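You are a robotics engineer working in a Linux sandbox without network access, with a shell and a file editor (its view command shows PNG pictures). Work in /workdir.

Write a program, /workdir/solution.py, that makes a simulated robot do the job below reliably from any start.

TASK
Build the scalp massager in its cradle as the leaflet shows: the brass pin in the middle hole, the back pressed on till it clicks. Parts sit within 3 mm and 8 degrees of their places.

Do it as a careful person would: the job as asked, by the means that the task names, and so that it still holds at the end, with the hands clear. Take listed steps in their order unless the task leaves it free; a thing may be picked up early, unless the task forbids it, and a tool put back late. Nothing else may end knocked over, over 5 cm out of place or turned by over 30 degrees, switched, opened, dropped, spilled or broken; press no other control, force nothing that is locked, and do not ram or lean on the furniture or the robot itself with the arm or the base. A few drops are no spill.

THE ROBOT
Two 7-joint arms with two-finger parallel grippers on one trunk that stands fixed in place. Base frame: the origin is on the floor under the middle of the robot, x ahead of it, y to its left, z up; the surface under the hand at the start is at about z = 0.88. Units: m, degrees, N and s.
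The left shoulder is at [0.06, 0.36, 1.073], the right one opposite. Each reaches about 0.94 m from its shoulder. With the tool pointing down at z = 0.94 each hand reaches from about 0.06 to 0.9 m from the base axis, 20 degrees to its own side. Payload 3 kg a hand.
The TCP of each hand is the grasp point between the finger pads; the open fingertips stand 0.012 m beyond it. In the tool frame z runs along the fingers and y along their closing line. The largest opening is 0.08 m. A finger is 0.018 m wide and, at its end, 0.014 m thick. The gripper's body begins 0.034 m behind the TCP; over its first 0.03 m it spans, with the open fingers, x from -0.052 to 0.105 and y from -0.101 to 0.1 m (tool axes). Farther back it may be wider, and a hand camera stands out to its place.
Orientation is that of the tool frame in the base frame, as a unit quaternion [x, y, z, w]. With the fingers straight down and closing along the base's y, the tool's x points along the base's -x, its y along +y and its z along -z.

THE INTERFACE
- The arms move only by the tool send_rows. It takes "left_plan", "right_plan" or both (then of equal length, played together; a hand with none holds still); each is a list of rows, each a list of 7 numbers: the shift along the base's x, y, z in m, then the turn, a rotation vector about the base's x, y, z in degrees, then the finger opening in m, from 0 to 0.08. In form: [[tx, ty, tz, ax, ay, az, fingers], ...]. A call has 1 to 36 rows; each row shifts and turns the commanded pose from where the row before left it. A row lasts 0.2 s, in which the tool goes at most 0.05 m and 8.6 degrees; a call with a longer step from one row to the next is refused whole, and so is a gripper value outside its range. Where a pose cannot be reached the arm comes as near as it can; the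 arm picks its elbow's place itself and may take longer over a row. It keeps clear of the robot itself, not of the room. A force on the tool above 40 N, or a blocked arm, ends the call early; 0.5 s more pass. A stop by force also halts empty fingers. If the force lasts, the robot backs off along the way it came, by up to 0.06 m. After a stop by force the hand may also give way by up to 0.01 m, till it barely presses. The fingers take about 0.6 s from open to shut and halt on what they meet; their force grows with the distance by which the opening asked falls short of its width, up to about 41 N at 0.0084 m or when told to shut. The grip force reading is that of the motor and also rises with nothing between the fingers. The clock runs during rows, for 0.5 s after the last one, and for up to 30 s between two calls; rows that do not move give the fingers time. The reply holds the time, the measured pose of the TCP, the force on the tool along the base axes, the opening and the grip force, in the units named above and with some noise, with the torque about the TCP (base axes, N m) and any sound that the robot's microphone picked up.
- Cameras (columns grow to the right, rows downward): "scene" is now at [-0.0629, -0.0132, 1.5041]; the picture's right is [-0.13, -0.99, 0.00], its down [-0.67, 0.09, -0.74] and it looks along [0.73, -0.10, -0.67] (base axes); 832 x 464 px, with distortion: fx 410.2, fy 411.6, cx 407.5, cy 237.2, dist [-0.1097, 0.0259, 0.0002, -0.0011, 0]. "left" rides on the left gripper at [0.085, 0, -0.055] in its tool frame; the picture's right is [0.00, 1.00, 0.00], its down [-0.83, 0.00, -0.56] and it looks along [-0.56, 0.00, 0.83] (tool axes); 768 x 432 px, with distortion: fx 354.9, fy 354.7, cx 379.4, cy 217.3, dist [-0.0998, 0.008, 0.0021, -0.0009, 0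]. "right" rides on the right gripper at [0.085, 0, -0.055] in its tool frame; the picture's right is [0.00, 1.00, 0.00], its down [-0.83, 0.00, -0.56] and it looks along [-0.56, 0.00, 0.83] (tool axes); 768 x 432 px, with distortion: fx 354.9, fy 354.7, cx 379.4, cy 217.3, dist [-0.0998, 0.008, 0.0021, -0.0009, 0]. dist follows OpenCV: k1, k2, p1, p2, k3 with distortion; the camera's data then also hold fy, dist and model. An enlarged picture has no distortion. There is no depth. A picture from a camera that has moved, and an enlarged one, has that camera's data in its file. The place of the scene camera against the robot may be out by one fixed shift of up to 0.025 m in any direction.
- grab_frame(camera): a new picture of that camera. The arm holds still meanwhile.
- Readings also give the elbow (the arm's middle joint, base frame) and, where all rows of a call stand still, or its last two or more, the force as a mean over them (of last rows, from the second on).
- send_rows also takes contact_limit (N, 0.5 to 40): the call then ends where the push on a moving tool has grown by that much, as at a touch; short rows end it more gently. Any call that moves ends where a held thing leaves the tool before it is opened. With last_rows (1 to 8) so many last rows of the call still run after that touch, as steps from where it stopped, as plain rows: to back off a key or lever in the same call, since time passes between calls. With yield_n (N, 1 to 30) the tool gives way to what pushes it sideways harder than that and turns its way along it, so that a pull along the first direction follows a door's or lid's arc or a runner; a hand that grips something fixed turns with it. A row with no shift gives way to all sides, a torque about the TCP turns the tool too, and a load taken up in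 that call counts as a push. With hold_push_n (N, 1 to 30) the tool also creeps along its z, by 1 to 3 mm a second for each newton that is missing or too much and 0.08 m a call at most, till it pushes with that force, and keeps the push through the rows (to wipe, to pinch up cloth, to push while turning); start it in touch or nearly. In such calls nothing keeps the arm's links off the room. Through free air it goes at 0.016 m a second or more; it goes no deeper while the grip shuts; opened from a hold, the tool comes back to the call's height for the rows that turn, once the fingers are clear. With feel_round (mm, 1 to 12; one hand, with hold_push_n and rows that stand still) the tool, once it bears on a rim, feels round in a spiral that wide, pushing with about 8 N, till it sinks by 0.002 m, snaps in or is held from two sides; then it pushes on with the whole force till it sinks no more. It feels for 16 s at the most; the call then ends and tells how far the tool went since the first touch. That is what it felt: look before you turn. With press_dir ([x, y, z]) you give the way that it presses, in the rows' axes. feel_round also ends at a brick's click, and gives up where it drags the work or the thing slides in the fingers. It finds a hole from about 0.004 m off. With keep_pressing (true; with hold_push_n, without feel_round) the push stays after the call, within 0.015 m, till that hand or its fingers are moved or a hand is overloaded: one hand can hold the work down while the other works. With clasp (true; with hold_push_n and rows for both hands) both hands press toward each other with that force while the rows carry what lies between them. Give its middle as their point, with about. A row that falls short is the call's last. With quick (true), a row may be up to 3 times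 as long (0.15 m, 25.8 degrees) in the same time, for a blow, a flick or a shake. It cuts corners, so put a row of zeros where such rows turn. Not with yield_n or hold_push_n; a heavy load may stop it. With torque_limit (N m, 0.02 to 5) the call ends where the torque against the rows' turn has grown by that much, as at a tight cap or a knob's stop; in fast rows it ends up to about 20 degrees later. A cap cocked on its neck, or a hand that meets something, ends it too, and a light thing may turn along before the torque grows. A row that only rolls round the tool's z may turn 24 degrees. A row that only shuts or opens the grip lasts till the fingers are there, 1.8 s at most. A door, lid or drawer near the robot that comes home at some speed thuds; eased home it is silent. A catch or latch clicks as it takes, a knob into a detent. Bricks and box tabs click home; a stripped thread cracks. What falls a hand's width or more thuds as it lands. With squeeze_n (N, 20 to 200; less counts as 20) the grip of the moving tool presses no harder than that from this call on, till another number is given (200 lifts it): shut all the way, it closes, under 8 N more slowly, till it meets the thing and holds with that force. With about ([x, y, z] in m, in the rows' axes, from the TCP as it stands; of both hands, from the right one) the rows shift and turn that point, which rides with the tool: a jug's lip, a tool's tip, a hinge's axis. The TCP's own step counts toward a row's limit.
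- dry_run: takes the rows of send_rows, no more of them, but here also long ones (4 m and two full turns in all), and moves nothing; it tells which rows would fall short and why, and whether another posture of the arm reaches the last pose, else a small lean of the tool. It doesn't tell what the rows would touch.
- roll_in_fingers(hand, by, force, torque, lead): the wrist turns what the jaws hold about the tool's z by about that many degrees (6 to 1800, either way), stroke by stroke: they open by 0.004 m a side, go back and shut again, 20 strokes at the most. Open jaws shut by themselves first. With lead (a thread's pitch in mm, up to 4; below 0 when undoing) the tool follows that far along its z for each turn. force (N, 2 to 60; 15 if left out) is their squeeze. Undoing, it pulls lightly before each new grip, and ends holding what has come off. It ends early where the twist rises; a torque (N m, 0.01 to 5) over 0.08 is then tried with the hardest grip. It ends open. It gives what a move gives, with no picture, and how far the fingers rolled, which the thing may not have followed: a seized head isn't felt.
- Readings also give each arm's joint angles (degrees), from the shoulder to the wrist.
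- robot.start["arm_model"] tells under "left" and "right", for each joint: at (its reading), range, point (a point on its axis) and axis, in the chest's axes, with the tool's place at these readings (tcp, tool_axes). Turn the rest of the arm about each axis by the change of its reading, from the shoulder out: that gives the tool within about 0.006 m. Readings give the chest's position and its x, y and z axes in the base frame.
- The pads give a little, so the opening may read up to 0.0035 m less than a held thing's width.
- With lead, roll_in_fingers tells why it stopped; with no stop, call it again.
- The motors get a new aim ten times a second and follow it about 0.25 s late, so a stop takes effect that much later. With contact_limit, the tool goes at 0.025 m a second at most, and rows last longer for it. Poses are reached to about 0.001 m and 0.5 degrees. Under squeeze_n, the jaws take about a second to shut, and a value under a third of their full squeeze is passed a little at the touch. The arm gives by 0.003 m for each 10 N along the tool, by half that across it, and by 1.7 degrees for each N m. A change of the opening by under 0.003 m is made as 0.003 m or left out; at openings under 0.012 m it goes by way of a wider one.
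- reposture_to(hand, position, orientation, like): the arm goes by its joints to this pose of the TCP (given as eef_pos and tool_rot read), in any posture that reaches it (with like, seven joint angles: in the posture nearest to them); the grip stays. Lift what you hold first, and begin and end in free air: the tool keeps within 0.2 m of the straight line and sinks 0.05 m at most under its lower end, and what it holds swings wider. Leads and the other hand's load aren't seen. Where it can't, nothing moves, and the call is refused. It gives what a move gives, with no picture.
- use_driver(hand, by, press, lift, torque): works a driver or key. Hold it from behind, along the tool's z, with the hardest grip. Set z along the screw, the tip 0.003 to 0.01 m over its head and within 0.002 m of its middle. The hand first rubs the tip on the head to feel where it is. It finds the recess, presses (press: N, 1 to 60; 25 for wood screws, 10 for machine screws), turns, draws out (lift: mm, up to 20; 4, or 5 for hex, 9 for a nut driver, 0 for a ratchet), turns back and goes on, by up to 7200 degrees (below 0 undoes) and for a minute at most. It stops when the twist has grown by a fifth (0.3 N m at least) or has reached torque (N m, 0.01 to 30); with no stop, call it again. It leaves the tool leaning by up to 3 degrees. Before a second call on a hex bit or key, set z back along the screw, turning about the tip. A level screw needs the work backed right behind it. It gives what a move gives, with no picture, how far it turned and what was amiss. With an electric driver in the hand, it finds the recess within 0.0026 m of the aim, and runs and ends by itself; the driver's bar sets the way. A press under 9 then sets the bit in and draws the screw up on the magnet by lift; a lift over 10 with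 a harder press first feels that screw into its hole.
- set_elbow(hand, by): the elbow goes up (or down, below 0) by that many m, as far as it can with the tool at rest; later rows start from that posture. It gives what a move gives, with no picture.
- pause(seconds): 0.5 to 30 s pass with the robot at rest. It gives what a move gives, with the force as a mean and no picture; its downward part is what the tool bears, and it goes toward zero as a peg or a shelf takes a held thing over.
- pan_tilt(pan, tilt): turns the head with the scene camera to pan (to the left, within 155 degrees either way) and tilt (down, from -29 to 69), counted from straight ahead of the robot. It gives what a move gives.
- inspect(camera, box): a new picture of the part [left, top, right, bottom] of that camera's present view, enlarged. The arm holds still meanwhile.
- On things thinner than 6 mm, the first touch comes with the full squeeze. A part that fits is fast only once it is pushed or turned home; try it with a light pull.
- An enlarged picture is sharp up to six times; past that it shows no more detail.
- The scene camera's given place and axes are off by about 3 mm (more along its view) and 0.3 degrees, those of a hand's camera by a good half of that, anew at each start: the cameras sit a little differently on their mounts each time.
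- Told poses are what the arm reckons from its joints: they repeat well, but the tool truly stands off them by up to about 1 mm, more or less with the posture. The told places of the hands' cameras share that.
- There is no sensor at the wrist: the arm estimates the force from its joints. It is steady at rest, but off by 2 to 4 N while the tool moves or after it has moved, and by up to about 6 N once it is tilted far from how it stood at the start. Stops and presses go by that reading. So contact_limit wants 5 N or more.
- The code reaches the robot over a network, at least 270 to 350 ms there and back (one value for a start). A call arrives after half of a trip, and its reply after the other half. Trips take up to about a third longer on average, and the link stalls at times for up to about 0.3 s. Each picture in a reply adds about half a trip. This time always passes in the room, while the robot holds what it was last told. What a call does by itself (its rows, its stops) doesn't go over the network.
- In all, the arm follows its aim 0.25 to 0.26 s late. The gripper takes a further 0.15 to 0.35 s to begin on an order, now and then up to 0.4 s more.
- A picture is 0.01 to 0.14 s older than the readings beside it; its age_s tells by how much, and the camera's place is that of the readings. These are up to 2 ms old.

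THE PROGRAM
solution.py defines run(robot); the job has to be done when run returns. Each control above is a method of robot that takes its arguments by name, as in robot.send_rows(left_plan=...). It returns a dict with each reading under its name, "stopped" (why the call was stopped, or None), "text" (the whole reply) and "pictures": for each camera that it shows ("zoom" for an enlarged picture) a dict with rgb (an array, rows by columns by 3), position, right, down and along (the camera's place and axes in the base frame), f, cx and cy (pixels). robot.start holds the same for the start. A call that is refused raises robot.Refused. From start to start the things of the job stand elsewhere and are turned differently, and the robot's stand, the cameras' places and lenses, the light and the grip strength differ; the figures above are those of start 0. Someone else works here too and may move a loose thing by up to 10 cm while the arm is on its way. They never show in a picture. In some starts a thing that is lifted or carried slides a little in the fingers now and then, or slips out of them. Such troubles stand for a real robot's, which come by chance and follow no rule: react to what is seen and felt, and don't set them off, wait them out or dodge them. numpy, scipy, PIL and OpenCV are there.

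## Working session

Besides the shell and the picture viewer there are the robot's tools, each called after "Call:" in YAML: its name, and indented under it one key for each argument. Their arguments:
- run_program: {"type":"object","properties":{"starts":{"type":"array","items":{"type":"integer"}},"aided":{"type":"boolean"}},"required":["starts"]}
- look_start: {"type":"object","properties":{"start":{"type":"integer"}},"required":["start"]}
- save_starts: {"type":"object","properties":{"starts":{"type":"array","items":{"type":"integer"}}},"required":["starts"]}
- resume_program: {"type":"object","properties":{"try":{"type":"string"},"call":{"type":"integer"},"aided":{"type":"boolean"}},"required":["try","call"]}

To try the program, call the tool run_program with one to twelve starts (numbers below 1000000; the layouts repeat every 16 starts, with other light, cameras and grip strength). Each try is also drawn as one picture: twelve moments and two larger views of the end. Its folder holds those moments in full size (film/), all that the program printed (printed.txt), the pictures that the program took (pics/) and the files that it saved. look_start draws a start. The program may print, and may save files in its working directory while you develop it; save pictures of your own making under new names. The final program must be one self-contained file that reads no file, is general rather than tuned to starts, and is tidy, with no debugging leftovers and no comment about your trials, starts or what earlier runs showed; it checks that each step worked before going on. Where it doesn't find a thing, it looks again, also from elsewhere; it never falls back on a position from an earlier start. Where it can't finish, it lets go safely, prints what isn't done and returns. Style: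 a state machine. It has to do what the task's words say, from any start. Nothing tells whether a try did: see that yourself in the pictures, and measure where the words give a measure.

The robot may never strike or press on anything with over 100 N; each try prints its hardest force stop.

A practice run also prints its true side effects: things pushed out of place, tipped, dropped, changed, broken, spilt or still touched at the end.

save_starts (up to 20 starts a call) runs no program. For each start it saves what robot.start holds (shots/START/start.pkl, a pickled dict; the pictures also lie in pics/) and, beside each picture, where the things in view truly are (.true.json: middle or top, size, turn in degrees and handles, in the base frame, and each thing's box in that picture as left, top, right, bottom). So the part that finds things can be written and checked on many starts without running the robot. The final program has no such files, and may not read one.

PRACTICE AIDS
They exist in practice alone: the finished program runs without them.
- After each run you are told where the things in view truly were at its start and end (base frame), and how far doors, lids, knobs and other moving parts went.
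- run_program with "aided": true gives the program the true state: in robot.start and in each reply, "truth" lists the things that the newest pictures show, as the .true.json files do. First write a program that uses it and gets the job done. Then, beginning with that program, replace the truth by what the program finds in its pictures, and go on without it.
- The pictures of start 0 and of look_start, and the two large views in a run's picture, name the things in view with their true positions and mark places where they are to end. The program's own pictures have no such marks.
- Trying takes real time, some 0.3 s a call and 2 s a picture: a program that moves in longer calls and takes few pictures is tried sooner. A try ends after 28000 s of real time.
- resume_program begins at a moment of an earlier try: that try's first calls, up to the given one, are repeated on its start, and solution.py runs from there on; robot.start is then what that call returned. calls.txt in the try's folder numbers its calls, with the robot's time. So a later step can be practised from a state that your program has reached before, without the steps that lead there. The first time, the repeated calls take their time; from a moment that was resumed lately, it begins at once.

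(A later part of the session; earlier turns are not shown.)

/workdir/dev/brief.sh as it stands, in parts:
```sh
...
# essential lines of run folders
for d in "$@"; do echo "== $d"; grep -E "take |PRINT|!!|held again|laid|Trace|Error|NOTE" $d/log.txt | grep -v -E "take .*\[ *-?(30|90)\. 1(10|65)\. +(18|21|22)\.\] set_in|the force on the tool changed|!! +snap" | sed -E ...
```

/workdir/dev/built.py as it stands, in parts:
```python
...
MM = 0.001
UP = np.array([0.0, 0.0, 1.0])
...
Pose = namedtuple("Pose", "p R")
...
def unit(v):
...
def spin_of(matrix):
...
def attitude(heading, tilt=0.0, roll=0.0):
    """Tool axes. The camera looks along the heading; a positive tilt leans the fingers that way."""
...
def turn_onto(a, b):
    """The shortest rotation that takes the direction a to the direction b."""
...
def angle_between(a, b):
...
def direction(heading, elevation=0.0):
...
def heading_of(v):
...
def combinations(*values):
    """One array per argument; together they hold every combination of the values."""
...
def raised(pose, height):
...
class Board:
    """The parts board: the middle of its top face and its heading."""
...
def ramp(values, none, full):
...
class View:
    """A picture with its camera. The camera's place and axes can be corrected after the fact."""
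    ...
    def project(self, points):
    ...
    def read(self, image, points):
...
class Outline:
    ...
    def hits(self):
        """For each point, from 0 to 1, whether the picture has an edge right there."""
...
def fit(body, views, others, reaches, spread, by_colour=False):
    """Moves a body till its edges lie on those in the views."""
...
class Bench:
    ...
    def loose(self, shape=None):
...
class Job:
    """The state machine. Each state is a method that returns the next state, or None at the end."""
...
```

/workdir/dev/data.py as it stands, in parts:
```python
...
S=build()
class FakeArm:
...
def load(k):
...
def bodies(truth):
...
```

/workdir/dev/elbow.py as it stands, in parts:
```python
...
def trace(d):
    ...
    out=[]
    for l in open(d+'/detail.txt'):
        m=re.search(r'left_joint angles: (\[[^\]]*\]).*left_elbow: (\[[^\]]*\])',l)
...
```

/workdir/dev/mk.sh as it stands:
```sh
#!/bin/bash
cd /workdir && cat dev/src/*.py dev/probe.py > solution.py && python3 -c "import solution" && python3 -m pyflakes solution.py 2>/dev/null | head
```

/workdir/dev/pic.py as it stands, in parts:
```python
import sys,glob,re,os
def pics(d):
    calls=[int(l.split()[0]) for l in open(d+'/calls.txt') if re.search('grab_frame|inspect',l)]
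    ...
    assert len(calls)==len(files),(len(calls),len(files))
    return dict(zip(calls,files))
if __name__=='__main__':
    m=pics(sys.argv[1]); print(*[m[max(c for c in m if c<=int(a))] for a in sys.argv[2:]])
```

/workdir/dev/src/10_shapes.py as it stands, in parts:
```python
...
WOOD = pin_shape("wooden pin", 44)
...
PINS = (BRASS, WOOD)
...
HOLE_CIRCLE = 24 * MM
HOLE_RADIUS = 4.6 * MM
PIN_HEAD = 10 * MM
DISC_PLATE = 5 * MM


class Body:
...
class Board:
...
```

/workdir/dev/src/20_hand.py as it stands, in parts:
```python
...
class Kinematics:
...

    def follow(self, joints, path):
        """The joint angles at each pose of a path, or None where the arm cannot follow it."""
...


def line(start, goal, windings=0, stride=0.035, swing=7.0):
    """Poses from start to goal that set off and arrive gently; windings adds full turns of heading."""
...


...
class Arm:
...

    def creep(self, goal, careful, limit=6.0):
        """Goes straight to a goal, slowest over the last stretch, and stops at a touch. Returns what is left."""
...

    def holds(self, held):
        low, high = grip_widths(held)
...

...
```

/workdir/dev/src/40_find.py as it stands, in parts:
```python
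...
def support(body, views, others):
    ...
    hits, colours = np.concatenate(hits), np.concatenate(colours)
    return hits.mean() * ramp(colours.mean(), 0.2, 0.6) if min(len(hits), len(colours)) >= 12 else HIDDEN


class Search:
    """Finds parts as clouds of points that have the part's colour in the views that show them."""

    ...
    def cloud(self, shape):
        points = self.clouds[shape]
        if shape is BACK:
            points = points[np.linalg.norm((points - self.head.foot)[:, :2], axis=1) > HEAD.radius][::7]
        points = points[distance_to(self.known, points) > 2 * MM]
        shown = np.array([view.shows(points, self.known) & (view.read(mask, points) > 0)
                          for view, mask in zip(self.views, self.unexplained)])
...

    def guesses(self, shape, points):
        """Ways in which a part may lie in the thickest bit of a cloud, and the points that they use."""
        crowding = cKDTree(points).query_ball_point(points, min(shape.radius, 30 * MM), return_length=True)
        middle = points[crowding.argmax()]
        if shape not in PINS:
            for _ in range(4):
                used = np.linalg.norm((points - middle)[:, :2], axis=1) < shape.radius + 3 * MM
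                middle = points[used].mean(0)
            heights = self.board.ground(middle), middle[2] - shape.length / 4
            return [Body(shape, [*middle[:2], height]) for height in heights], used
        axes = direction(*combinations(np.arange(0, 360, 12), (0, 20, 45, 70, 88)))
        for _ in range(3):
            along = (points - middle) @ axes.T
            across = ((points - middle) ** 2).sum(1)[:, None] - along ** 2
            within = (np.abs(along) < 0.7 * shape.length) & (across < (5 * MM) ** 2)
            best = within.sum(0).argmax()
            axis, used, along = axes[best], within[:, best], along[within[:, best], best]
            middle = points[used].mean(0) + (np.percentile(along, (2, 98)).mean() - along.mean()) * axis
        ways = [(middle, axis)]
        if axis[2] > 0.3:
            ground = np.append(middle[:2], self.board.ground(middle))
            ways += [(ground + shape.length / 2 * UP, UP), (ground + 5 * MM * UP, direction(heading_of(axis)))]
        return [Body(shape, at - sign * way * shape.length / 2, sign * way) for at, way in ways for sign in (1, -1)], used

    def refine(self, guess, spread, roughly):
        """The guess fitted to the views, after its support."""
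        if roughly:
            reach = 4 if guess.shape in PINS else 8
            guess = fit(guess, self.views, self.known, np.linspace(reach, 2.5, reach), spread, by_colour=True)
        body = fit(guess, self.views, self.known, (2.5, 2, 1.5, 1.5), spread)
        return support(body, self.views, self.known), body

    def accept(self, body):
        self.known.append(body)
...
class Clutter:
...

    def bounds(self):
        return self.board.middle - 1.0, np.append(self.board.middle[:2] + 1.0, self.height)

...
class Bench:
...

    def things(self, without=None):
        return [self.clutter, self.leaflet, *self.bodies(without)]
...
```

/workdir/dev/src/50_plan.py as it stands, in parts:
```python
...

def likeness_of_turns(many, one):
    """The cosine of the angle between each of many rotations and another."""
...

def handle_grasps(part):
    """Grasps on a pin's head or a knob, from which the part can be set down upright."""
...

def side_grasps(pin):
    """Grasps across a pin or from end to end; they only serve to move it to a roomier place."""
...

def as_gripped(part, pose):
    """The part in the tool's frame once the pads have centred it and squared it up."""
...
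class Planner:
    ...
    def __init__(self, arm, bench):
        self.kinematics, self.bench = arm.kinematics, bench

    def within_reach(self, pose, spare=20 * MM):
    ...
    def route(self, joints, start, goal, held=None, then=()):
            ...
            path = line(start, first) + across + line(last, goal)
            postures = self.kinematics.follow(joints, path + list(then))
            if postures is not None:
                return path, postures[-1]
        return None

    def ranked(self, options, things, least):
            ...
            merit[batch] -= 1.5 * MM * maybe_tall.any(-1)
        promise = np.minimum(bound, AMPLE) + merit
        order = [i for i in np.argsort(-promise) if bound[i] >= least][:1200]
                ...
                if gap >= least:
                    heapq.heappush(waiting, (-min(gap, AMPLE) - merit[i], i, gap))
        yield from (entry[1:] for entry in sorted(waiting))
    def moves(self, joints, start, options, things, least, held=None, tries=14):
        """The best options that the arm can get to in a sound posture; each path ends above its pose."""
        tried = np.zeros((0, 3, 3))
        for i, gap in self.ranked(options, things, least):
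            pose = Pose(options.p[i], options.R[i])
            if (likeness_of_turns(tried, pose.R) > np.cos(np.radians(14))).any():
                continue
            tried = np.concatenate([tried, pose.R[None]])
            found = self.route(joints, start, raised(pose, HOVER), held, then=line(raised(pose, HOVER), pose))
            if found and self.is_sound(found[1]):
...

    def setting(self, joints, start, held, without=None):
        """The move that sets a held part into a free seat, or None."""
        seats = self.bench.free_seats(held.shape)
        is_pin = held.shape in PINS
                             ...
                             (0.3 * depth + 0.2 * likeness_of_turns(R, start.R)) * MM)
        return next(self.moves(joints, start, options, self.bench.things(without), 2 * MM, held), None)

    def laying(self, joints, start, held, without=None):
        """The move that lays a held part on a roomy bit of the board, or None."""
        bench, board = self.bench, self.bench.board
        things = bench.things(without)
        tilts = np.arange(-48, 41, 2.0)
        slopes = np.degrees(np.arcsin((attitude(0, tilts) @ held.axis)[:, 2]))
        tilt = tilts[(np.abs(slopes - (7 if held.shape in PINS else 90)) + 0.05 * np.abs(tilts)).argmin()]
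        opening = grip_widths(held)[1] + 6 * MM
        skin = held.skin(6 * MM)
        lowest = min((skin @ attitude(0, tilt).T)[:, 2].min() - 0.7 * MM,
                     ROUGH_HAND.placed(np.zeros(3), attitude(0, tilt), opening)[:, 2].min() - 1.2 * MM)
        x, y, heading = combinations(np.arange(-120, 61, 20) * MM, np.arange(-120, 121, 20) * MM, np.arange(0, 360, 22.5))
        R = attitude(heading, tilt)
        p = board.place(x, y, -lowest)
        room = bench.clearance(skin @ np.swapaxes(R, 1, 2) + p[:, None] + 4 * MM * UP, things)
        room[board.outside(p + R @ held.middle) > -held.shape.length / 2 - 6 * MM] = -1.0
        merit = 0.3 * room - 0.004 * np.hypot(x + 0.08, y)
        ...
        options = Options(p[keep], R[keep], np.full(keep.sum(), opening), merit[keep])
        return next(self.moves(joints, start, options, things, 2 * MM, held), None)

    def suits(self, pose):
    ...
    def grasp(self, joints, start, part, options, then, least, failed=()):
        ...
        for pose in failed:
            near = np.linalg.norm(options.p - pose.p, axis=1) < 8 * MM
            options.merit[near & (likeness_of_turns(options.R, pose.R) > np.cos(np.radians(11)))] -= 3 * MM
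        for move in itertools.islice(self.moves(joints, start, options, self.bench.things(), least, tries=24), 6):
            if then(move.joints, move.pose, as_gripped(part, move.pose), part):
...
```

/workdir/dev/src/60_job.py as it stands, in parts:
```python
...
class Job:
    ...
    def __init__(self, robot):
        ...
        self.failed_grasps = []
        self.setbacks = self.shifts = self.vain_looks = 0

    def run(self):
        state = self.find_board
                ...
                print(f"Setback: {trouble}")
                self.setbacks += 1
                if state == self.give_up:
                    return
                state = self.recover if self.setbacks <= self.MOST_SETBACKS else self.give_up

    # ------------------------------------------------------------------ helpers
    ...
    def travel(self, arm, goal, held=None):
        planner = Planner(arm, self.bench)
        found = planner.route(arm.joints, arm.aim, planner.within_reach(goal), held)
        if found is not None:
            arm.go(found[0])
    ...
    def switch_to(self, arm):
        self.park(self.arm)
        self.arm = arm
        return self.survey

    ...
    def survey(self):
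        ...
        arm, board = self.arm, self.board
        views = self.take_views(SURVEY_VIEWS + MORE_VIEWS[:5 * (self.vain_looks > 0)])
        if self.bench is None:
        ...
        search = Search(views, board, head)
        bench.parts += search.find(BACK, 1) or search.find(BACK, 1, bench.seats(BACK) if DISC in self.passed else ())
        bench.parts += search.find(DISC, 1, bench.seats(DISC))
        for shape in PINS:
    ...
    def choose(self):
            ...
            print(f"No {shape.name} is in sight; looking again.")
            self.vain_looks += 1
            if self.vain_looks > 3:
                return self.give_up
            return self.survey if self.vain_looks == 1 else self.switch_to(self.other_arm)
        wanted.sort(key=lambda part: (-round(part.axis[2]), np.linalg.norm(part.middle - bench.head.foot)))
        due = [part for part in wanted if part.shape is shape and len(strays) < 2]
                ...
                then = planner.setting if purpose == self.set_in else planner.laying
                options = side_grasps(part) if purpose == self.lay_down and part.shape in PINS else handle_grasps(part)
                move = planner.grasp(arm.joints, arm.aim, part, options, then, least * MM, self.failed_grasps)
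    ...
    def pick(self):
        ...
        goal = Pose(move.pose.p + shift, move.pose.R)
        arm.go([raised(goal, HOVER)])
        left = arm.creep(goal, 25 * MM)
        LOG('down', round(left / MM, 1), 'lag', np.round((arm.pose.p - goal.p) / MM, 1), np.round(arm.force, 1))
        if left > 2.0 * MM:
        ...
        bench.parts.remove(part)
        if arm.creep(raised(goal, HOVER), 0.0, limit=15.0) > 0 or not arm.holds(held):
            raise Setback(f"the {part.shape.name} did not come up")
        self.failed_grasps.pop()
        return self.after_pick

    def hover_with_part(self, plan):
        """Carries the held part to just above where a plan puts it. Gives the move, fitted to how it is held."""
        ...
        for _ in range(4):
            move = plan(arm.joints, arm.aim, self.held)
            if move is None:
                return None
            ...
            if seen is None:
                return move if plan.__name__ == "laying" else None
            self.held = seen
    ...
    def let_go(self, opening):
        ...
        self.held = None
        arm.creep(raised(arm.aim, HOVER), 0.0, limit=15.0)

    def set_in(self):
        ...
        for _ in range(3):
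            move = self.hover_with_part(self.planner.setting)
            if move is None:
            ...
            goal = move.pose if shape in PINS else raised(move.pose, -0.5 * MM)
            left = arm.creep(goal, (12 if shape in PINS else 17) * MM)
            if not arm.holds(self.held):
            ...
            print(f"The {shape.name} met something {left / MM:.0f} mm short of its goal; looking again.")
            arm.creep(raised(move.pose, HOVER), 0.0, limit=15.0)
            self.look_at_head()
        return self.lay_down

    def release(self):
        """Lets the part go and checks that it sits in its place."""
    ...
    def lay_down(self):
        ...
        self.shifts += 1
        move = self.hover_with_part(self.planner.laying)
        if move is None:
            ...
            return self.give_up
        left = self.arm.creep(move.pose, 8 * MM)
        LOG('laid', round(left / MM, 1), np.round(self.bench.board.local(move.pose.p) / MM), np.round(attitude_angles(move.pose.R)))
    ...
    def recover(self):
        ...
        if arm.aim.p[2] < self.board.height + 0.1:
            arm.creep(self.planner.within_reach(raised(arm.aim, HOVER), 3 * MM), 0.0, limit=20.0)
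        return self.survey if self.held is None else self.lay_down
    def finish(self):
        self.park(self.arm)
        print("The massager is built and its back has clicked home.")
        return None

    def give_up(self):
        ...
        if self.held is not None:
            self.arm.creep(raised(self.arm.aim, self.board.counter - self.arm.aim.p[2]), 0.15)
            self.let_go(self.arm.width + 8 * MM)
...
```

```bash
cd /workdir && cat > /tmp/ed.py <<'EOF'
def edit(p,*pairs):
    p='/workdir/dev/src/'+p; s=open(p).read()
    for a,b in zip(pairs[::2],pairs[1::2]):
        assert s.count(a)==1,(p,s.count(a),a[:80])
        s=s.replace(a,b)
    open(p,'w').write(s)
def between(p,a,b,new):
    p='/workdir/dev/src/'+p; s=open(p).read()
    assert s.count(a)==1,(p,s.count(a),a); i=s.index(a); j=s.index(b,i+1) if b else len(s)
    open(p,'w').write(s[:i]+new+s[j:])
EOF
cp /tmp/ed.py dev/ed.py; cd dev; python3 - <<'EOF'
from ed import *
edit('10_shapes.py','HOLE_RADIUS = 4.6 * MM\n','')
between('20_hand.py','    def follow(self, joints, path):','def line(start','''    def swivel(self, joints):
        """How far the elbow stands off the upright plane through the shoulder and the wrist."""
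        pivots = self.forward(joints)[1] - self.shoulder
        return abs(pivots[self.ELBOW] @ unit(np.cross(UP, pivots[self.WRIST])))

    def follow(self, joints, path):
        """The joint angles at the end of a path and the joints' places along it; None if the arm cannot follow."""
        places = []
        for goal in path:
            before = joints
            for _ in range(6):
                tool, pivots, axes = self.forward(joints)
                error = np.append(goal.p - tool.p, spin_of(goal.R @ tool.R.T))
                if np.abs(error).max() < 1.5 * MM:
                    break
                J = np.vstack([np.cross(axes, tool.p - pivots).T, axes.T])
                joints = joints + J.T @ np.linalg.solve(J @ J.T + 1e-5 * np.eye(6), error)
            else:
                return None
            spare = np.minimum(joints - self.limits[:, 0], self.limits[:, 1] - joints).min()
            if spare < np.radians(4) or np.abs(joints - before).max() > np.radians(28):
                return None
            places.append(pivots)
        return joints, np.array(places)


''')
between('20_hand.py','    def creep(self, goal','    def holds(self','''    def creep(self, goal, stride, limit):
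        """Goes straight up or down to a goal and stops at a touch. Returns how much of the way is left."""
        height = self.aim.p[2] - goal.p[2]
        path = [raised(goal, rest) for rest in np.linspace(height, 0.0, int(abs(height) / stride) + 2)]
        return abs(self.pose.p[2] - goal.p[2]) if self.send([*path, goal], contact_limit=limit) else 0.0

    def lower(self, goal, careful):
        """Goes down to a goal; before the careful last stretch it makes up for how far it has strayed."""
        left = self.creep(raised(goal, careful), 4 * MM, limit=7.0)
        if left > 0:
            return left + careful
        self.aim = self.pose
        return self.creep(goal, 1.5 * MM, limit=6.0)

    def lift(self, goal):
        return self.creep(goal, 4 * MM, limit=15.0)

    def raise_elbow(self):
        """Brings an elbow that has wandered sideways back to the top."""
        if self.kinematics.swivel(self.joints) > 45 * MM:
            self.readings.update(self.robot.set_elbow(hand=self.side, by=0.3))
            self.aim = self.pose

''')
between('40_find.py','    def guesses(self, shape, points):','    def accept(self','''    def guesses(self, shape, points):
        """Ways in which a part may lie in the thickest bit of a cloud, and the points that they use."""
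        if shape not in PINS:
            middle = thickest(points, 30 * MM)
            for _ in range(4):
                used = np.linalg.norm((points - middle)[:, :2], axis=1) < shape.radius + 3 * MM
                middle = points[used].mean(0)
            heights = self.board.ground(middle), middle[2] - shape.length / 4
            return [Body(shape, [*middle[:2], height]) for height in heights], used
        middle, axis, used = streak(points, shape, (0, 20, 45, 70, 88))
        ways = [(middle, axis)]
        if axis[2] > 0.3:
            ways.append((np.append(middle[:2], self.board.ground(middle) + shape.length / 2), UP))
            low = points[(points[:, 2] < self.board.ground(points) + 11 * MM)
                         & (np.linalg.norm((points - middle)[:, :2], axis=1) < 0.7 * shape.length)]
            ways += [streak(low, shape, (0,))[:2]] if len(low) >= 10 else []
        return [Body(shape, at - sign * way * shape.length / 2, sign * way) for at, way in ways for sign in (1, -1)], used

    def refine(self, guess, spread, roughly):
        """The guess fitted to the views, after its support. A pin cannot stand on its tip with nothing to lean on."""
        if roughly:
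            reach = 4 if guess.shape in PINS else 8
            guess = fit(guess, self.views, self.known, np.linspace(reach, 2.5, reach), spread, by_colour=True)
        body = fit(guess, self.views, self.known, (2.5, 2, 1.5, 1.5), spread)
        props = [thing for thing in self.known if thing is not self.board]
        if body.shape in PINS and body.axis[2] > 0.5 and distance_to(props, body.skin()).min() > 2.5 * MM:
            return 0.0, body
        return support(body, self.views, self.known), body

''')
edit('40_find.py','''class Search:
''','''def thickest(points, radius):
    return points[cKDTree(points).query_ball_point(points, radius, return_length=True).argmax()]


def streak(points, pin, elevations):
    """The middle and the direction of a cloud's thickest streak of a pin's length, and which points lie in it."""
    middle = thickest(points, pin.radius)
    axes = direction(*combinations(np.arange(0, 360, 12), elevations))
    for _ in range(3):
        along = (points - middle) @ axes.T
        across = ((points - middle) ** 2).sum(1)[:, None] - along ** 2
        within = (np.abs(along) < 0.7 * pin.length) & (across < (5 * MM) ** 2)
        best = within.sum(0).argmax()
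        axis, used, along = axes[best], within[:, best], along[within[:, best], best]
        middle = points[used].mean(0) + (np.percentile(along, (2, 98)).mean() - along.mean()) * axis
    return middle, axis, used


class Search:
''',
'''        if shape is BACK:
            points = points[np.linalg.norm((points - self.head.foot)[:, :2], axis=1) > HEAD.radius][::7]
''','''        if shape is BACK:
            offsets = points - self.head.top
            points = points[(np.linalg.norm(offsets[:, :2], axis=1) > CRADLE.radius) | (offsets[:, 2] > 4 * MM)][::7]
''',
'''    return hits.mean() * ramp(colours.mean(), 0.2, 0.6) if min(len(hits), len(colours)) >= 12 else HIDDEN''',
'''    if min(len(hits), len(colours)) < 12 or len(colours) < 0.04 * len(skin):
        return HIDDEN
    return hits.mean() * ramp(colours.mean(), 0.2, 0.6)''')
between('50_plan.py','def side_grasps(pin):','def as_gripped','''def cross_grasps(pin):
    """Grasps across a pin, with the fingertips just past its axis or as far down as the surface under it allows."""
    length, steep = pin.shape.length / MM, abs(pin.axis[2]) > 0.8
    flip, skew, tilt, height, x, y, deep, gap = combinations(
        (0, 180), (0, 30, 60, 90, 120, 150) if steep else (0, -12, 12, -25, 25), (0, -12, 12, -24, 24, -36),
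        np.linspace(7, length - 3, 8), (0, -6, 6), (0, -1.5, 1.5), (0, 1), (5, 9))
    points, R = pin.at(height * MM), attitude(heading_of(pin.axis) + flip + skew, tilt)
    room = (points[:, 2] - pin.skin()[:, 2].min()) / MM - 1.5 - R[:, 2, 0] * x - 9 * np.abs(R[:, 2, 0])
    z = np.clip(12 + deep * room / R[:, 2, 2], 4.0, 10.2)
    on_head = height + 9 + np.abs(x) > length - 10
    width = np.where(on_head, 14, 9) + (0 if steep else 2 * (9 + np.abs(x)) * np.tan(np.radians(np.abs(skew))))
    merit = -(0.06 * np.abs(x) + 0.2 * np.abs(y) + 0.3 * (z - 6) + 0.06 * np.abs(skew) * (not steep)
              + 0.01 * np.abs(tilt) + 0.03 * np.abs(height - length + 8))
    return options_at(points, R, (x * MM, y * MM, z * MM), (width + gap) * MM, merit * MM)


def end_grasps(pin):
    """Grasps on the two ends of a lying pin."""
    length = pin.shape.length / MM
    flip, skew, tilt, x, y, gap = combinations((90, 270), (0, -5, 5, -10, 10, -15, 15), (0, -8, 8, -16, 16),
                                               np.arange(-6, 6.1, 1.5), (0, -1.5, 1.5), (6, 10))
    merit = -(2.2 + 0.1 * np.abs(x) + 0.2 * np.abs(y) + 0.06 * np.abs(skew) + 0.02 * np.abs(tilt))
    options = options_at(pin.middle, attitude(heading_of(pin.axis) + flip + skew, tilt), (x * MM, y * MM, 7.7 * MM),
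                         (length + gap) * MM, merit * MM)
    keep = (np.abs(x) + length / 2 * np.sin(np.radians(np.abs(skew))) < 9) & (abs(pin.axis[2]) < 0.3)
    return Options(*(field[keep] for field in options))


def carrying_grasps(part):
    """Grasps that serve to move a part to a roomier place."""
    if part.shape not in PINS:
        return handle_grasps(part)
    return Options(*(np.concatenate(pair) for pair in zip(cross_grasps(part), end_grasps(part))))


''')
edit('50_plan.py',
'''        self.kinematics, self.bench = arm.kinematics, bench
''','''        self.arm, self.kinematics, self.bench = arm, arm.kinematics, bench
''',
'''            postures = self.kinematics.follow(joints, path + list(then))
            if postures is not None:
                return path, postures[-1]
        return None
''','''            followed = self.kinematics.follow(joints, path + list(then))
            if followed is not None and self.stays_inside(followed[1]):
                return path, followed[0]
        return None

    def stays_inside(self, places):
        """Whether the elbow stays inward of the shoulder and the wrist over the counter; walls may stand beside."""
        outward = np.sign(self.kinematics.shoulder[1]) * (places[:, Kinematics.ELBOW, 1] - self.kinematics.shoulder[1])
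        if outward.max() > max(outward[0] + 5 * MM, 40 * MM):
            return False
        if self.bench is None:
            return True
        x, y, _ = self.bench.board.local(places[:, Kinematics.WRIST]).T
        return not ((x > -BOARD_HALF[0] - 0.07) & (np.abs(y) > BOARD_HALF[1] + 0.15)).any()
''',
'''        tried = np.zeros((0, 3, 3))
        for i, gap in self.ranked(options, things, least):
            pose = Pose(options.p[i], options.R[i])
            if (likeness_of_turns(tried, pose.R) > np.cos(np.radians(14))).any():
                continue
            tried = np.concatenate([tried, pose.R[None]])
''','''        tried = []
        for i, gap in self.ranked(options, things, least):
            pose = Pose(options.p[i], options.R[i])
            if alike(Pose(options.p[tried], options.R[tried]), pose, 55 * MM, 14).any():
                continue
            tried.append(i)
''',
'''def handle_grasps(part):''','''def alike(many, one, distance, degrees):
    """Which of many poses lie within a distance and an angle of another."""
    return ((np.linalg.norm(many.p - one.p, axis=1) < distance)
            & (likeness_of_turns(many.R, one.R) > np.cos(np.radians(degrees))))


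def handle_grasps(part):''',
'''    def setting(self, joints, start, held, without=None):
        """The move that sets a held part into a free seat, or None."""
''','''    def setting(self, joints, start, held, without=None):
        """The move that sets a held part into a free seat, or None. A part yet to be taken needs more room."""
''',
'''        return next(self.moves(joints, start, options, self.bench.things(without), 2 * MM, held), None)
''','''        least = (1.2 if without is None else 2.2) * MM
        return next(self.moves(joints, start, options, self.bench.things(without), least, held), None)
''',
'''    def laying(self, joints, start, held, without=None):
        """The move that lays a held part on a roomy bit of the board, or None."""
''','''    def laying(self, joints, start, held, without=None):
        """The move that lays a held part on the board, if possible so that it can be set in from there; or None."""
        moves = self.layings(joints, start, held, without)
        first = next(moves, None)
        if first is None or without is not None:
            return first
        for move in itertools.chain([first], moves):
            laid = self.bench.board.lay(held.out_of(move.pose))
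            after = Planner(self.arm, self.bench.with_part(laid))
            if after.grasp(move.joints, move.pose, laid, handle_grasps(laid), after.setting, 3.5 * MM):
                return move
        return first

    def layings(self, joints, start, held, without):
        """Moves that lay a held part on a roomy bit of the board, the most promising first."""
''',
'''        return next(self.moves(joints, start, options, things, 2 * MM, held), None)
''','''        return self.moves(joints, start, options, things, 2 * MM, held, tries=24)
''',
'''            near = np.linalg.norm(options.p - pose.p, axis=1) < 8 * MM
            options.merit[near & (likeness_of_turns(options.R, pose.R) > np.cos(np.radians(11)))] -= 3 * MM
''','''            options.merit[alike(options, pose, 8 * MM, 11)] -= 3 * MM
''')
edit('10_shapes.py','''    def bounds(self):
        spread = np.append(''','''    def lay(self, part):
        """A part as it comes to rest on the board."""
        axis = direction(heading_of(part.axis), PIN_SLOPE) if part.shape in PINS else UP
        part = part.moved(0.0, turn_onto(part.axis, axis))
        return part.moved((self.height - part.skin()[:, 2].min()) * UP)

    def bounds(self):
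        spread = np.append(''','PIN_HEAD = 10 * MM\n','PIN_HEAD = 10 * MM\nPIN_SLOPE = 7.0\n')
edit('50_plan.py','(7 if held.shape in PINS else 90)','(PIN_SLOPE if held.shape in PINS else 90)')
edit('40_find.py','''    def things(self, without=None):''','''    def with_part(self, part):
        return Bench(self.board, self.clutter, self.head, self.heading, [*self.parts, part])

    def things(self, without=None):''')
edit('60_job.py',
'''        planner = Planner(arm, self.bench)
        found = planner.route(''','''        planner = Planner(arm, self.bench)
        arm.raise_elbow()
        found = planner.route(''',
'''        self.setbacks = self.shifts = self.vain_looks = 0
''','''        self.setbacks = self.shifts = self.vain_looks = 0
        self.in_doubt = False
''',
'''                self.setbacks += 1
                if state == self.give_up:
                    return
''','''                self.setbacks += 1
                self.in_doubt = True
                if state in (self.finish, self.give_up):
                    return
''',
'MORE_VIEWS[:5 * (self.vain_looks > 0)])','(MORE_VIEWS if self.in_doubt else []))',
'''        bench.parts += search.find(BACK, 1) or search.find(BACK, 1, bench.seats(BACK) if DISC in self.passed else ())
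''','''        bench.parts += search.find(BACK, 1, bench.seats(BACK) if DISC in self.passed else ())
''',
'''            self.vain_looks += 1
''','''            self.vain_looks += 1
            self.in_doubt = True
''',
'''        wanted.sort(key''','''        arm.raise_elbow()
        wanted.sort(key''',
'options = side_grasps(part) if purpose == self.lay_down and part.shape in PINS else handle_grasps(part)','options = handle_grasps(part) if purpose == self.set_in else carrying_grasps(part)',
'''        arm.go([raised(goal, HOVER)])
        left = arm.creep(goal, 25 * MM)
''','''        left = arm.lower(goal, 25 * MM)
''',
'if arm.creep(raised(goal, HOVER), 0.0, limit=15.0) > 0 or','if arm.lift(raised(goal, HOVER)) > 0 or',
'''        self.failed_grasps.pop()
''','''        self.failed_grasps.pop()
        self.in_doubt = False
''',
'''    def hover_with_part(self, plan):''','''    def hover_with_part(self, plan, must_see):''',
'''            move = plan(arm.joints, arm.aim, self.held)
''','''            arm.raise_elbow()
            move = plan(arm.joints, arm.aim, self.held)
''',
'return move if plan.__name__ == "laying" else None','return None if must_see else move',
'arm.creep(raised(arm.aim, HOVER), 0.0, limit=15.0)','arm.lift(raised(arm.aim, HOVER))',
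'self.hover_with_part(self.planner.setting)','self.hover_with_part(self.planner.setting, must_see=True)',
'self.hover_with_part(self.planner.laying)','self.hover_with_part(self.planner.laying, must_see=False)',
'left = arm.creep(goal, (12 if shape in PINS else 17) * MM)','left = arm.lower(goal, (12 if shape in PINS else 17) * MM)',
'arm.creep(raised(move.pose, HOVER), 0.0, limit=15.0)','arm.lift(raised(move.pose, HOVER))',
'''        self.look_at_head()
        return self.choose
''','''        self.look_at_head()
        last_pin = self.part.shape is WOOD and not self.bench.free_seats(WOOD)
        return self.survey if last_pin else self.choose
''',
'left = self.arm.creep(move.pose, 8 * MM)','left = self.arm.lower(move.pose, 8 * MM)',
'arm.creep(self.planner.within_reach(raised(arm.aim, HOVER), 3 * MM), 0.0, limit=20.0)','arm.lift(self.planner.within_reach(raised(arm.aim, HOVER), 3 * MM))',
'self.arm.creep(raised(self.arm.aim, self.board.counter - self.arm.aim.p[2]), 0.15)','self.arm.creep(raised(self.arm.aim, self.board.counter - self.arm.aim.p[2]), 2 * MM, limit=6.0)',
'''        self.park(self.arm)
        print("The massager is built and its back has clicked home.")
''','''        print("The massager is built and its back has clicked home.")
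        self.park(self.arm)
''')
EOF
./mk.sh; cat t10.py; cat t7.py
```

```text
from sim import *
for k in map(int,sys.argv[1:]):
    bench,arms=setup(k); L=arms['left']
    for part in list(bench.parts):
        if part.shape in S.PINS and part.axis[2]>0.9 and part.foot[2]>0.89 and (part.shape is S.WOOD and abs(bench.board.local(part.foot)[0]-0.09)>0.01): continue
        out=f'{k} {part.shape.name[:5]} {(bench.board.local(part.middle)*1e3).round()[:2]}'
        for side in (['left'] if part.shape in S.PINS else ['left','right'] if part.shape is S.DISC else ['right']):
            a=arms[side]; P=S.Planner(a,bench); t=time.time()
            m=P.grasp(a.joints,a.pose,part,S.handle_grasps(part),P.setting,0.5*MM)
            out+=f' | {side[0]} {desc(m)} {time.time()-t:.1f}s'
            if part.shape in S.PINS and (m is None or m.clearance<2*MM):
                t=time.time(); m=P.grasp(a.joints,a.pose,part,S.side_grasps(part),P.laying,0*MM); out+=f' | side {desc(m)} {time.time()-t:.1f}s'
        print(out,flush=True)
from data import *
import time
np.set_printoptions(precision=1,suppress=True,linewidth=150)
z=S.COUNTER_HEIGHT+S.BOARD_THICKNESS
log=[]; S.LOG=lambda *a: log.append(' '.join(str(x) for x in (a[0][:2],)+a[1:]).replace('usual ',''))
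for k in map(int,sys.argv[1:]):
    start,V,truth,arms=load(k); T=bodies(truth)
    c=np.array([t_ for t_ in truth if t_['name']=='massager head'][0]['centre']); c[2]=z
    t=time.time()
    b=S.calibrate(arms['left'],V['left'],S.Board(c,0),S.leeway([.01,.01,.001],[1e-3,1e-3,3]))
    arms['left'].board_colour=np.mean([S.board_colour(v,b) for v in V['left']],0)
    vs=V['left']
    head=S.fit(S.Body(S.HEAD,b.middle+S.HEAD_LIFT*S.UP),vs,b.landmarks,(3,2,1.5),S.leeway(0.002,1))
    s=S.Search(vs,b,head); log.clear(); t1=time.time()-t
    F=[head]+s.find(S.BACK,1)+s.find(S.DISC,1)
    for sh,n in ((S.BRASS,1),(S.WOOD,6)): F+=s.find(sh,n,[S.Body(sh,x.foot) for x in b.stands])
    print(k,'time %.1f %.1f'%(t1,time.time()-t),len(F),'; '.join(log))
    for f in F:
        tr=min([x for x in T if x.shape is f.shape],key=lambda x:np.linalg.norm(x.middle-f.middle))
        e=(f.middle-tr.middle-(b.middle-c))*1e3; a=S.angle_between(f.axis,tr.axis)
        if np.abs(e).max()>1.2 or a>4: print('    ',f.shape.name,(tr.middle-c)*1e3,e,round(a,1),'tilt',round(S.angle_between(f.axis,S.UP)))
```

```bash
cd /workdir/dev && sed -i 's/S.side_grasps/S.carrying_grasps/' t10.py && cat > replay.py <<'EOF'
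from state import *
import re, ast, os
from pic import pics
from PIL import Image
def readings_at(d):
    out={}; cur={}
    for l in open(d+'/detail.txt'):
        if ' CALL ' in l:
            for m in re.finditer(r'((?:left|right)_(?:eef_pos|tool_rot|grip_width|joint angles)): (\[[^\]]*\]|[-0-9.]+)',l): cur[m[1]]=ast.literal_eval(m[2])
            out[int(l.split()[1])]=dict(cur)
    return out
def view(d,call,arm,P=None,RD=None):
    P=P or pics(d); RD=RD or readings_at(d); f=P[call]; pic=json.load(open(f[:-3]+'json')); pic['rgb']=np.array(Image.open(f).convert('RGB'))
    arm.readings=RD[call]; return S.View(pic,arm)
def survey(d,call,side='left',verbose=True):
    P=pics(d); RD=readings_at(d)
    first=max(int(l.split()[1]) for l in open(d+'/log.txt') if '> survey' in l and int(l.split()[1])<call)
    arm=FakeArm(side); vs=[view(d,c,arm,P,RD) for c in sorted(P) if first<c<=call]
    board=S.Board(*pickle.load(open(sorted(glob.glob(d+'/state*.pkl'))[0],'rb'))['board'])
    job=S.Job.__new__(S.Job); job.arm=arm; job.board=board; job.bench=True; job.in_doubt=False; job.passed={S.BRASS,S.WOOD,S.DISC}
    job.take_views=lambda p: vs
    S.LOG=(lambda *a,**k: print('  ',*a) if 'usual' not in a else None) if verbose else (lambda *a,**k: None)
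    job.survey(); return job.bench,vs
if __name__=='__main__':
    for call in sys.argv[2:]:
        t=time.time(); b,vs=survey(sys.argv[1],int(call))
        print(call,'%.1fs'%(time.time()-t),len(b.parts),[(p.shape.name[:4],tuple((b.board.local(p.middle)/MM).round()),round(S.heading_of(p.axis)),round(90-S.angle_between(p.axis,S.UP))) for p in b.loose()].__repr__().replace('np.float64',''))
EOF
python3 replay.py ../runs/013_start2 134 192; python3 replay.py ../runs/013_start0 220 245;  python3 replay.py ../runs/013_start1 258; python3 replay.py ../runs/013_start3 40 64
```

```text
   back 2376 [0.67, 0.67]
   pressure disc 6435 [0.79, 0.79]
   wooden pin 239 [0.0, 0.46, 0.0, 0.35, 0.4, 0.85]
   back 2369 [0.77, 0.77]
   pressure disc 12473 [0.85, 0.86]
   wooden pin 204 [0.0, 0.52, 0.0, 0.31, 0.44, 0.85]
   wooden pin 18 [0.0, 0.03, 0.0, 0.0]
   back 2248 [0.76, 0.76]
   pressure disc 11095 [0.84, 0.85]
   brass pin 174 [0.35, 0.56, 0.0, 0.3, 0.33, 0.66]
   wooden pin 195 [0.5, 0.9]
   wooden pin 193 [0.82, 0.4]
   wooden pin 184 [0.9, 0.51, 0.0, 0.33, 0.43, 0.9]Traceback (most recent call last):
  File "/workdir/dev/replay.py", line 26, in <module>
    t=time.time(); b,vs=survey(sys.argv[1],int(call))
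                        ~~~~~~^^^^^^^^^^^^^^^^^^^^^^^
  File "/workdir/dev/replay.py", line 23, in survey
    job.survey(); return job.bench,vs
    ~~~~~~~~~~^^
  File "/workdir/dev/built.py", line 1506, in survey
    LOG('board', np.round(board.middle / MM, 1), 'camera', np.round(arm.camera_error[0] / MM, 1), len(bench.parts))
    ~~~^^^^^^^^^^^^^^^^^^^^^^^^^^^^^^^^^^^^^^^^^^^^^^^^^^^^^^^^^^^^^^^^^^^^^^^^^^^^^^^^^^^^^^^^^^^^^^^^^^^^^^^^^^^^
  File "/workdir/dev/replay.py", line 22, in <lambda>
    S.LOG=(lambda *a,**k: print('  ',*a) if 'usual' not in a else None) if verbose else (lambda *a,**k: None)
                                            ^^^^^^^^^^^^^^^^
ValueError: The truth value of an array with more than one element is ambiguous. Use a.any() or a.all()
Traceback (most recent call last):
  File "/workdir/dev/replay.py", line 26, in <module>
    t=time.time(); b,vs=survey(sys.argv[1],int(call))
                        ~~~~~~^^^^^^^^^^^^^^^^^^^^^^^
  File "/workdir/dev/replay.py", line 23, in survey
    job.survey(); return job.bench,vs
    ~~~~~~~~~~^^
  File "/workdir/dev/built.py", line 1506, in survey
    LOG('board', np.round(board.middle / MM, 1), 'camera', np.round(arm.camera_error[0] / MM, 1), len(bench.parts))
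    ~~~^^^^^^^^^^^^^^^^^^^^^^^^^^^^^^^^^^^^^^^^^^^^^^^^^^^^^^^^^^^^^^^^^^^^^^^^^^^^^^^^^^^^^^^^^^^^^^^^^^^^^^^^^^^^
  File "/workdir/dev/replay.py", line 22, in <lambda>
    S.LOG=(lambda *a,**k: print('  ',*a) if 'usual' not in a else None) if verbose else (lambda *a,**k: None)
                                            ^^^^^^^^^^^^^^^^
ValueError: The truth value of an array with more than one element is ambiguous. Use a.any() or a.all()
Traceback (most recent call last):
  File "/workdir/dev/replay.py", line 26, in <module>
    t=time.time(); b,vs=survey(sys.argv[1],int(call))
                        ~~~~~~^^^^^^^^^^^^^^^^^^^^^^^
  File "/workdir/dev/replay.py", line 23, in survey
    job.survey(); return job.bench,vs
    ~~~~~~~~~~^^
  File "/workdir/dev/built.py", line 1506, in survey
    LOG('board', np.round(board.middle / MM, 1), 'camera', np.round(arm.camera_error[0] / MM, 1), len(bench.parts))
    ~~~^^^^^^^^^^^^^^^^^^^^^^^^^^^^^^^^^^^^^^^^^^^^^^^^^^^^^^^^^^^^^^^^^^^^^^^^^^^^^^^^^^^^^^^^^^^^^^^^^^^^^^^^^^^^
  File "/workdir/dev/replay.py", line 22, in <lambda>
    S.LOG=(lambda *a,**k: print('  ',*a) if 'usual' not in a else None) if verbose else (lambda *a,**k: None)
                                            ^^^^^^^^^^^^^^^^
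ValueError: The truth value of an array with more than one element is ambiguous. Use a.any() or a.all()
Traceback (most recent call last):
  File "/workdir/dev/replay.py", line 26, in <module>
    t=time.time(); b,vs=survey(sys.argv[1],int(call))
                        ~~~~~~^^^^^^^^^^^^^^^^^^^^^^^
  File "/workdir/dev/replay.py", line 23, in survey
    job.survey(); return job.bench,vs
    ~~~~~~~~~~^^
  File "/workdir/dev/built.py", line 1506, in survey
    LOG('board', np.round(board.middle / MM, 1), 'camera', np.round(arm.camera_error[0] / MM, 1), len(bench.parts))
    ~~~^^^^^^^^^^^^^^^^^^^^^^^^^^^^^^^^^^^^^^^^^^^^^^^^^^^^^^^^^^^^^^^^^^^^^^^^^^^^^^^^^^^^^^^^^^^^^^^^^^^^^^^^^^^^
  File "/workdir/dev/replay.py", line 22, in <lambda>
    S.LOG=(lambda *a,**k: print('  ',*a) if 'usual' not in a else None) if verbose else (lambda *a,**k: None)
                                            ^^^^^^^^^^^^^^^^
ValueError: The truth value of an array with more than one element is ambiguous. Use a.any() or a.all()
```

```bash
cd /workdir/dev && (python3 t10.py 0 1 2 3 4 5 6 7 > /tmp/o1 & python3 t10.py 8 9 10 11 12 13 14 15 > /tmp/o2; wait); cat /tmp/o1 /tmp/o2 | sed -E 's/\. +/ /g; s/\[ +/[/g; s/\.\]/]/g' | grep -v -E "^[0-9]+ back" | grep -E "None|c[0-2]\.|side" | cut -c1-140
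```

```text
0 woode [15 134] | l None 0.3s | side [25 -12 0] o19 c0.4 J6 64 8.7s
1 brass [-71 -1] | l None 0.3s | side [62 12 0] o25 c4.5 J6 56 8.8s
1 woode [-50 71] | l None 0.0s | side [-2 -0 0] o18 c4.5 J6 49 6.4s
1 woode [14 64] | l None 0.3s | side [86 -0 0] o50 c2.4 J6 58 7.1s
2 press [84 9] | l [8 10 0] o24 c2.0 J6 60 0.2s | r None 0.0s
3 brass [-36 87] | l None 0.2s | side [-82 8 0] o44 c2.0 J6 41 8.3s
3 woode [-69 112] | l None 0.4s | side [-4 -0 0] o54 c4.4 J6 44 9.2s
3 woode [19 73] | l None 0.4s | side [93 -24 -0] o25 c4.5 J6 41 8.5s
3 woode [62 167] | l None 0.1s | side [13 -0 0] o54 c4.2 J6 55 6.0s
4 woode [-112 226] | l None 0.4s | side None 6.4s
4 woode [139 159] | l [-166 -32 0] o25 c2.5 J6 25 0.5s
4 press [120 75] | l [-0 10 0] o24 c4.4 J6 50 0.4s | r [-150 -30 0] o24 c1.8 J6 40 0.1s
5 brass [-30 110] | l None 1.4s | side [-0 -0 0] o23 c4.6 J6 58 7.2s
5 woode [-125 147] | l None 0.1s | side [-56 -0 0] o19 c2.4 J6 46 6.7s
6 brass [-37 81] | l None 0.2s | side [67 -0 0] o48 c3.4 J6 46 7.5s
6 woode [-76 200] | l None 0.3s | side [-53 -0 0] o18 c4.5 J6 39 8.4s
6 woode [-1 112] | l None 0.3s | side [31 -0 0] o33 c0.4 J6 49 6.7s
7 woode [-116 166] | l [117 -39 -0] o20 c2.2 J6 25 0.4s
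7 woode [-72 153] | l None 0.4s | side [83 -24 0] o37 c4.0 J6 40 8.8s
7 woode [17 127] | l None 0.3s | side [71 -0 0] o32 c4.2 J6 52 8.6s
8 woode [-116 154] | l None 0.4s | side [86 -0 0] o18 c4.5 J6 40 7.7s
8 woode [-80 71] | l None 0.2s | side [-24 -0 0] o23 c4.5 J6 46 9.0s
8 woode [5 93] | l None 0.0s | side [-28 12 0] o18 c1.2 J6 32 9.1s
9 woode [-119 170] | l None 0.4s | side [4 -0 0] o54 c4.4 J6 38 7.8s
9 woode [-79 75] | l None 0.3s | side [-69 -0 0] o54 c4.4 J6 45 7.6s
9 woode [24 70] | l None 0.3s | side [95 -12 0] o23 c4.5 J6 46 8.3s
9 woode [122 153] | l None 0.2s | side [-19 -0 0] o54 c4.3 J6 66 7.1s
10 woode [-36 223] | l None 0.2s | side [92 -0 0] o54 c3.8 J6 41 7.1s
10 woode [-15 68] | l None 0.1s | side [34 -12 0] o25 c3.1 J6 61 9.1s
10 woode [137 155] | l None 0.2s | side [-9 -0 0] o54 c4.3 J6 65 6.9s
11 brass [-78 -57] | l None 0.0s | side [-83 -0 0] o33 c4.5 J6 56 6.4s
11 woode [25 134] | l None 0.0s | side [-79 -8 0] o50 c2.6 J6 60 7.5s
12 woode [-130 158] | l [-108 -52 0] o20 c2.0 J6 72 0.5s | side [72 -0 0] o23 c4.5 J6 37 8.8s
13 brass [-38 93] | l None 0.0s | side [-31 -0 0] o25 c0.4 J6 53 6.3s
13 woode [-88 90] | l None 0.3s | side [-9 12 0] o37 c4.4 J6 32 8.8s
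14 woode [-46 202] | l [67 -40 0] o20 c0.8 J6 70 0.3s | side [67 -12 0] o23 c4.5 J6 48 8.0s
14 woode [7 88] | l None 0.2s | side [98 -12 0] o18 c4.5 J6 42 3.5s
15 woode [-84 187] | l None 0.1s | side [5 -0 0] o33 c4.5 J6 47 3.5s
15 woode [9 72] | l None 0.1s | side [51 -12 0] o23 c4.5 J6 67 3.1s
```

```bash
cd /workdir/dev && sed -i "s/if 'usual' not in a else None/if not any(isinstance(x,str) and x in ('usual','board') for x in a) else None/" replay.py && python3 - <<'EOF'
from ed import *
edit('50_plan.py',
'promise = np.minimum(bound, AMPLE) + merit','promise = worth(bound) + merit',
'(-min(gap, AMPLE) - merit[i], i, gap)','(-worth(gap) - merit[i], i, gap)',
'''def likeness_of_turns(''','''def worth(clearance):
    """What a clearance counts for: the first two millimetres most, and nothing beyond what is ample."""
    return np.minimum(clearance, AMPLE) + np.minimum(clearance, 2 * MM)


def likeness_of_turns(''')
EOF
(python3 replay.py ../runs/013_start2 192; python3 replay.py ../runs/013_start0 220 245;  python3 replay.py ../runs/013_start1 258; python3 replay.py ../runs/013_start3 64) 2>&1 | grep -v -E "^   (back|pressure)" | cut -c1-260
cat > /tmp/a.py <<'EOF'
import sys; sys.path.insert(0,'/workdir/dev')
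from data import *
start,V,truth,arms=load(4); T=bodies(truth)
pin=min([b for b in T if b.shape is S.WOOD],key=lambda b:-b.middle[1])
ims=[]
for v in V['left']:
    u=v.project(pin.middle)
    if 0<u[0]<768 and 0<u[1]<432:
        x,y=int(np.clip(u[0]-70,0,768-140)),int(np.clip(u[1]-70,0,432-140))
        ims.append(cv2.resize(np.ascontiguousarray(v.rgb[y:y+140,x:x+140,::-1]),None,fx=2.4,fy=2.4,interpolation=cv2.INTER_CUBIC))
cv2.imwrite('/tmp/m.png',np.hstack(ims[:4]))
EOF
python3 /tmp/a.py
```

```text
   wooden pin 240 [0.0, 0.45, 0.0, 0.37, 0.4, 0.83]
192 7.7s 9 [('back', ((60.0), (-140.0), (26.0)), 99, 90), ('pres', ((84.0), (9.0), (9.0)), -3, 90), ('wood', ((-109.0), (10.0), (5.0)), -135, 6)]
   wooden pin 204 [0.0, 0.52, 0.0, 0.31, 0.44, 0.85]
220 7.4s 9 [('back', ((60.0), (-140.0), (27.0)), 129, 90), ('pres', ((-160.0), (-31.0), (7.0)), 179, 73), ('wood', ((-85.0), (6.0), (6.0)), -157, 6)]
   wooden pin 153 [0.0, 0.53, 0.0, 0.44, 0.52, 0.34]
   wooden pin 103 [0.47, 0.41]
   wooden pin 53 [0.0, 0.24, 0.0, 0.46, 0.2, 0.23]
   wooden pin 27 [0.0, 0.43, 0.0, 0.0]
   wooden pin 26 [0.15, 0.08, 0.0, 0.15]
245 9.4s 8 [('back', ((60.0), (-140.0), (27.0)), 134, 90), ('pres', ((-160.0), (-31.0), (7.0)), 179, 73)]
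   wooden pin 18 [0.0, 0.03, 0.0, 0.0]
258 4.5s 1 []
   brass pin 171 [0.0, 0.49, 0.0, 0.41, 0.35, 0.67]
   wooden pin 196 [0.38, 0.89]
   wooden pin 180 [0.82, 0.51, 0.0, 0.03, 0.83, 0.37]
   wooden pin 181 [0.89, 0.51, 0.0, 0.3, 0.46, 0.89]
64 10.2s 9 [('back', ((78.0), (-128.0), (27.0)), 125, 90), ('pres', ((-100.0), (1.0), (9.0)), 16, 90), ('bras', ((-168.0), (-38.0), (-7.0)), -95, 6), ('wood', ((-90.0), (165.0), (21.0)), -85, 90), ('wood', ((-30.0), (165.0), (21.0)), -129, 89), ('wood', ((30.0
```

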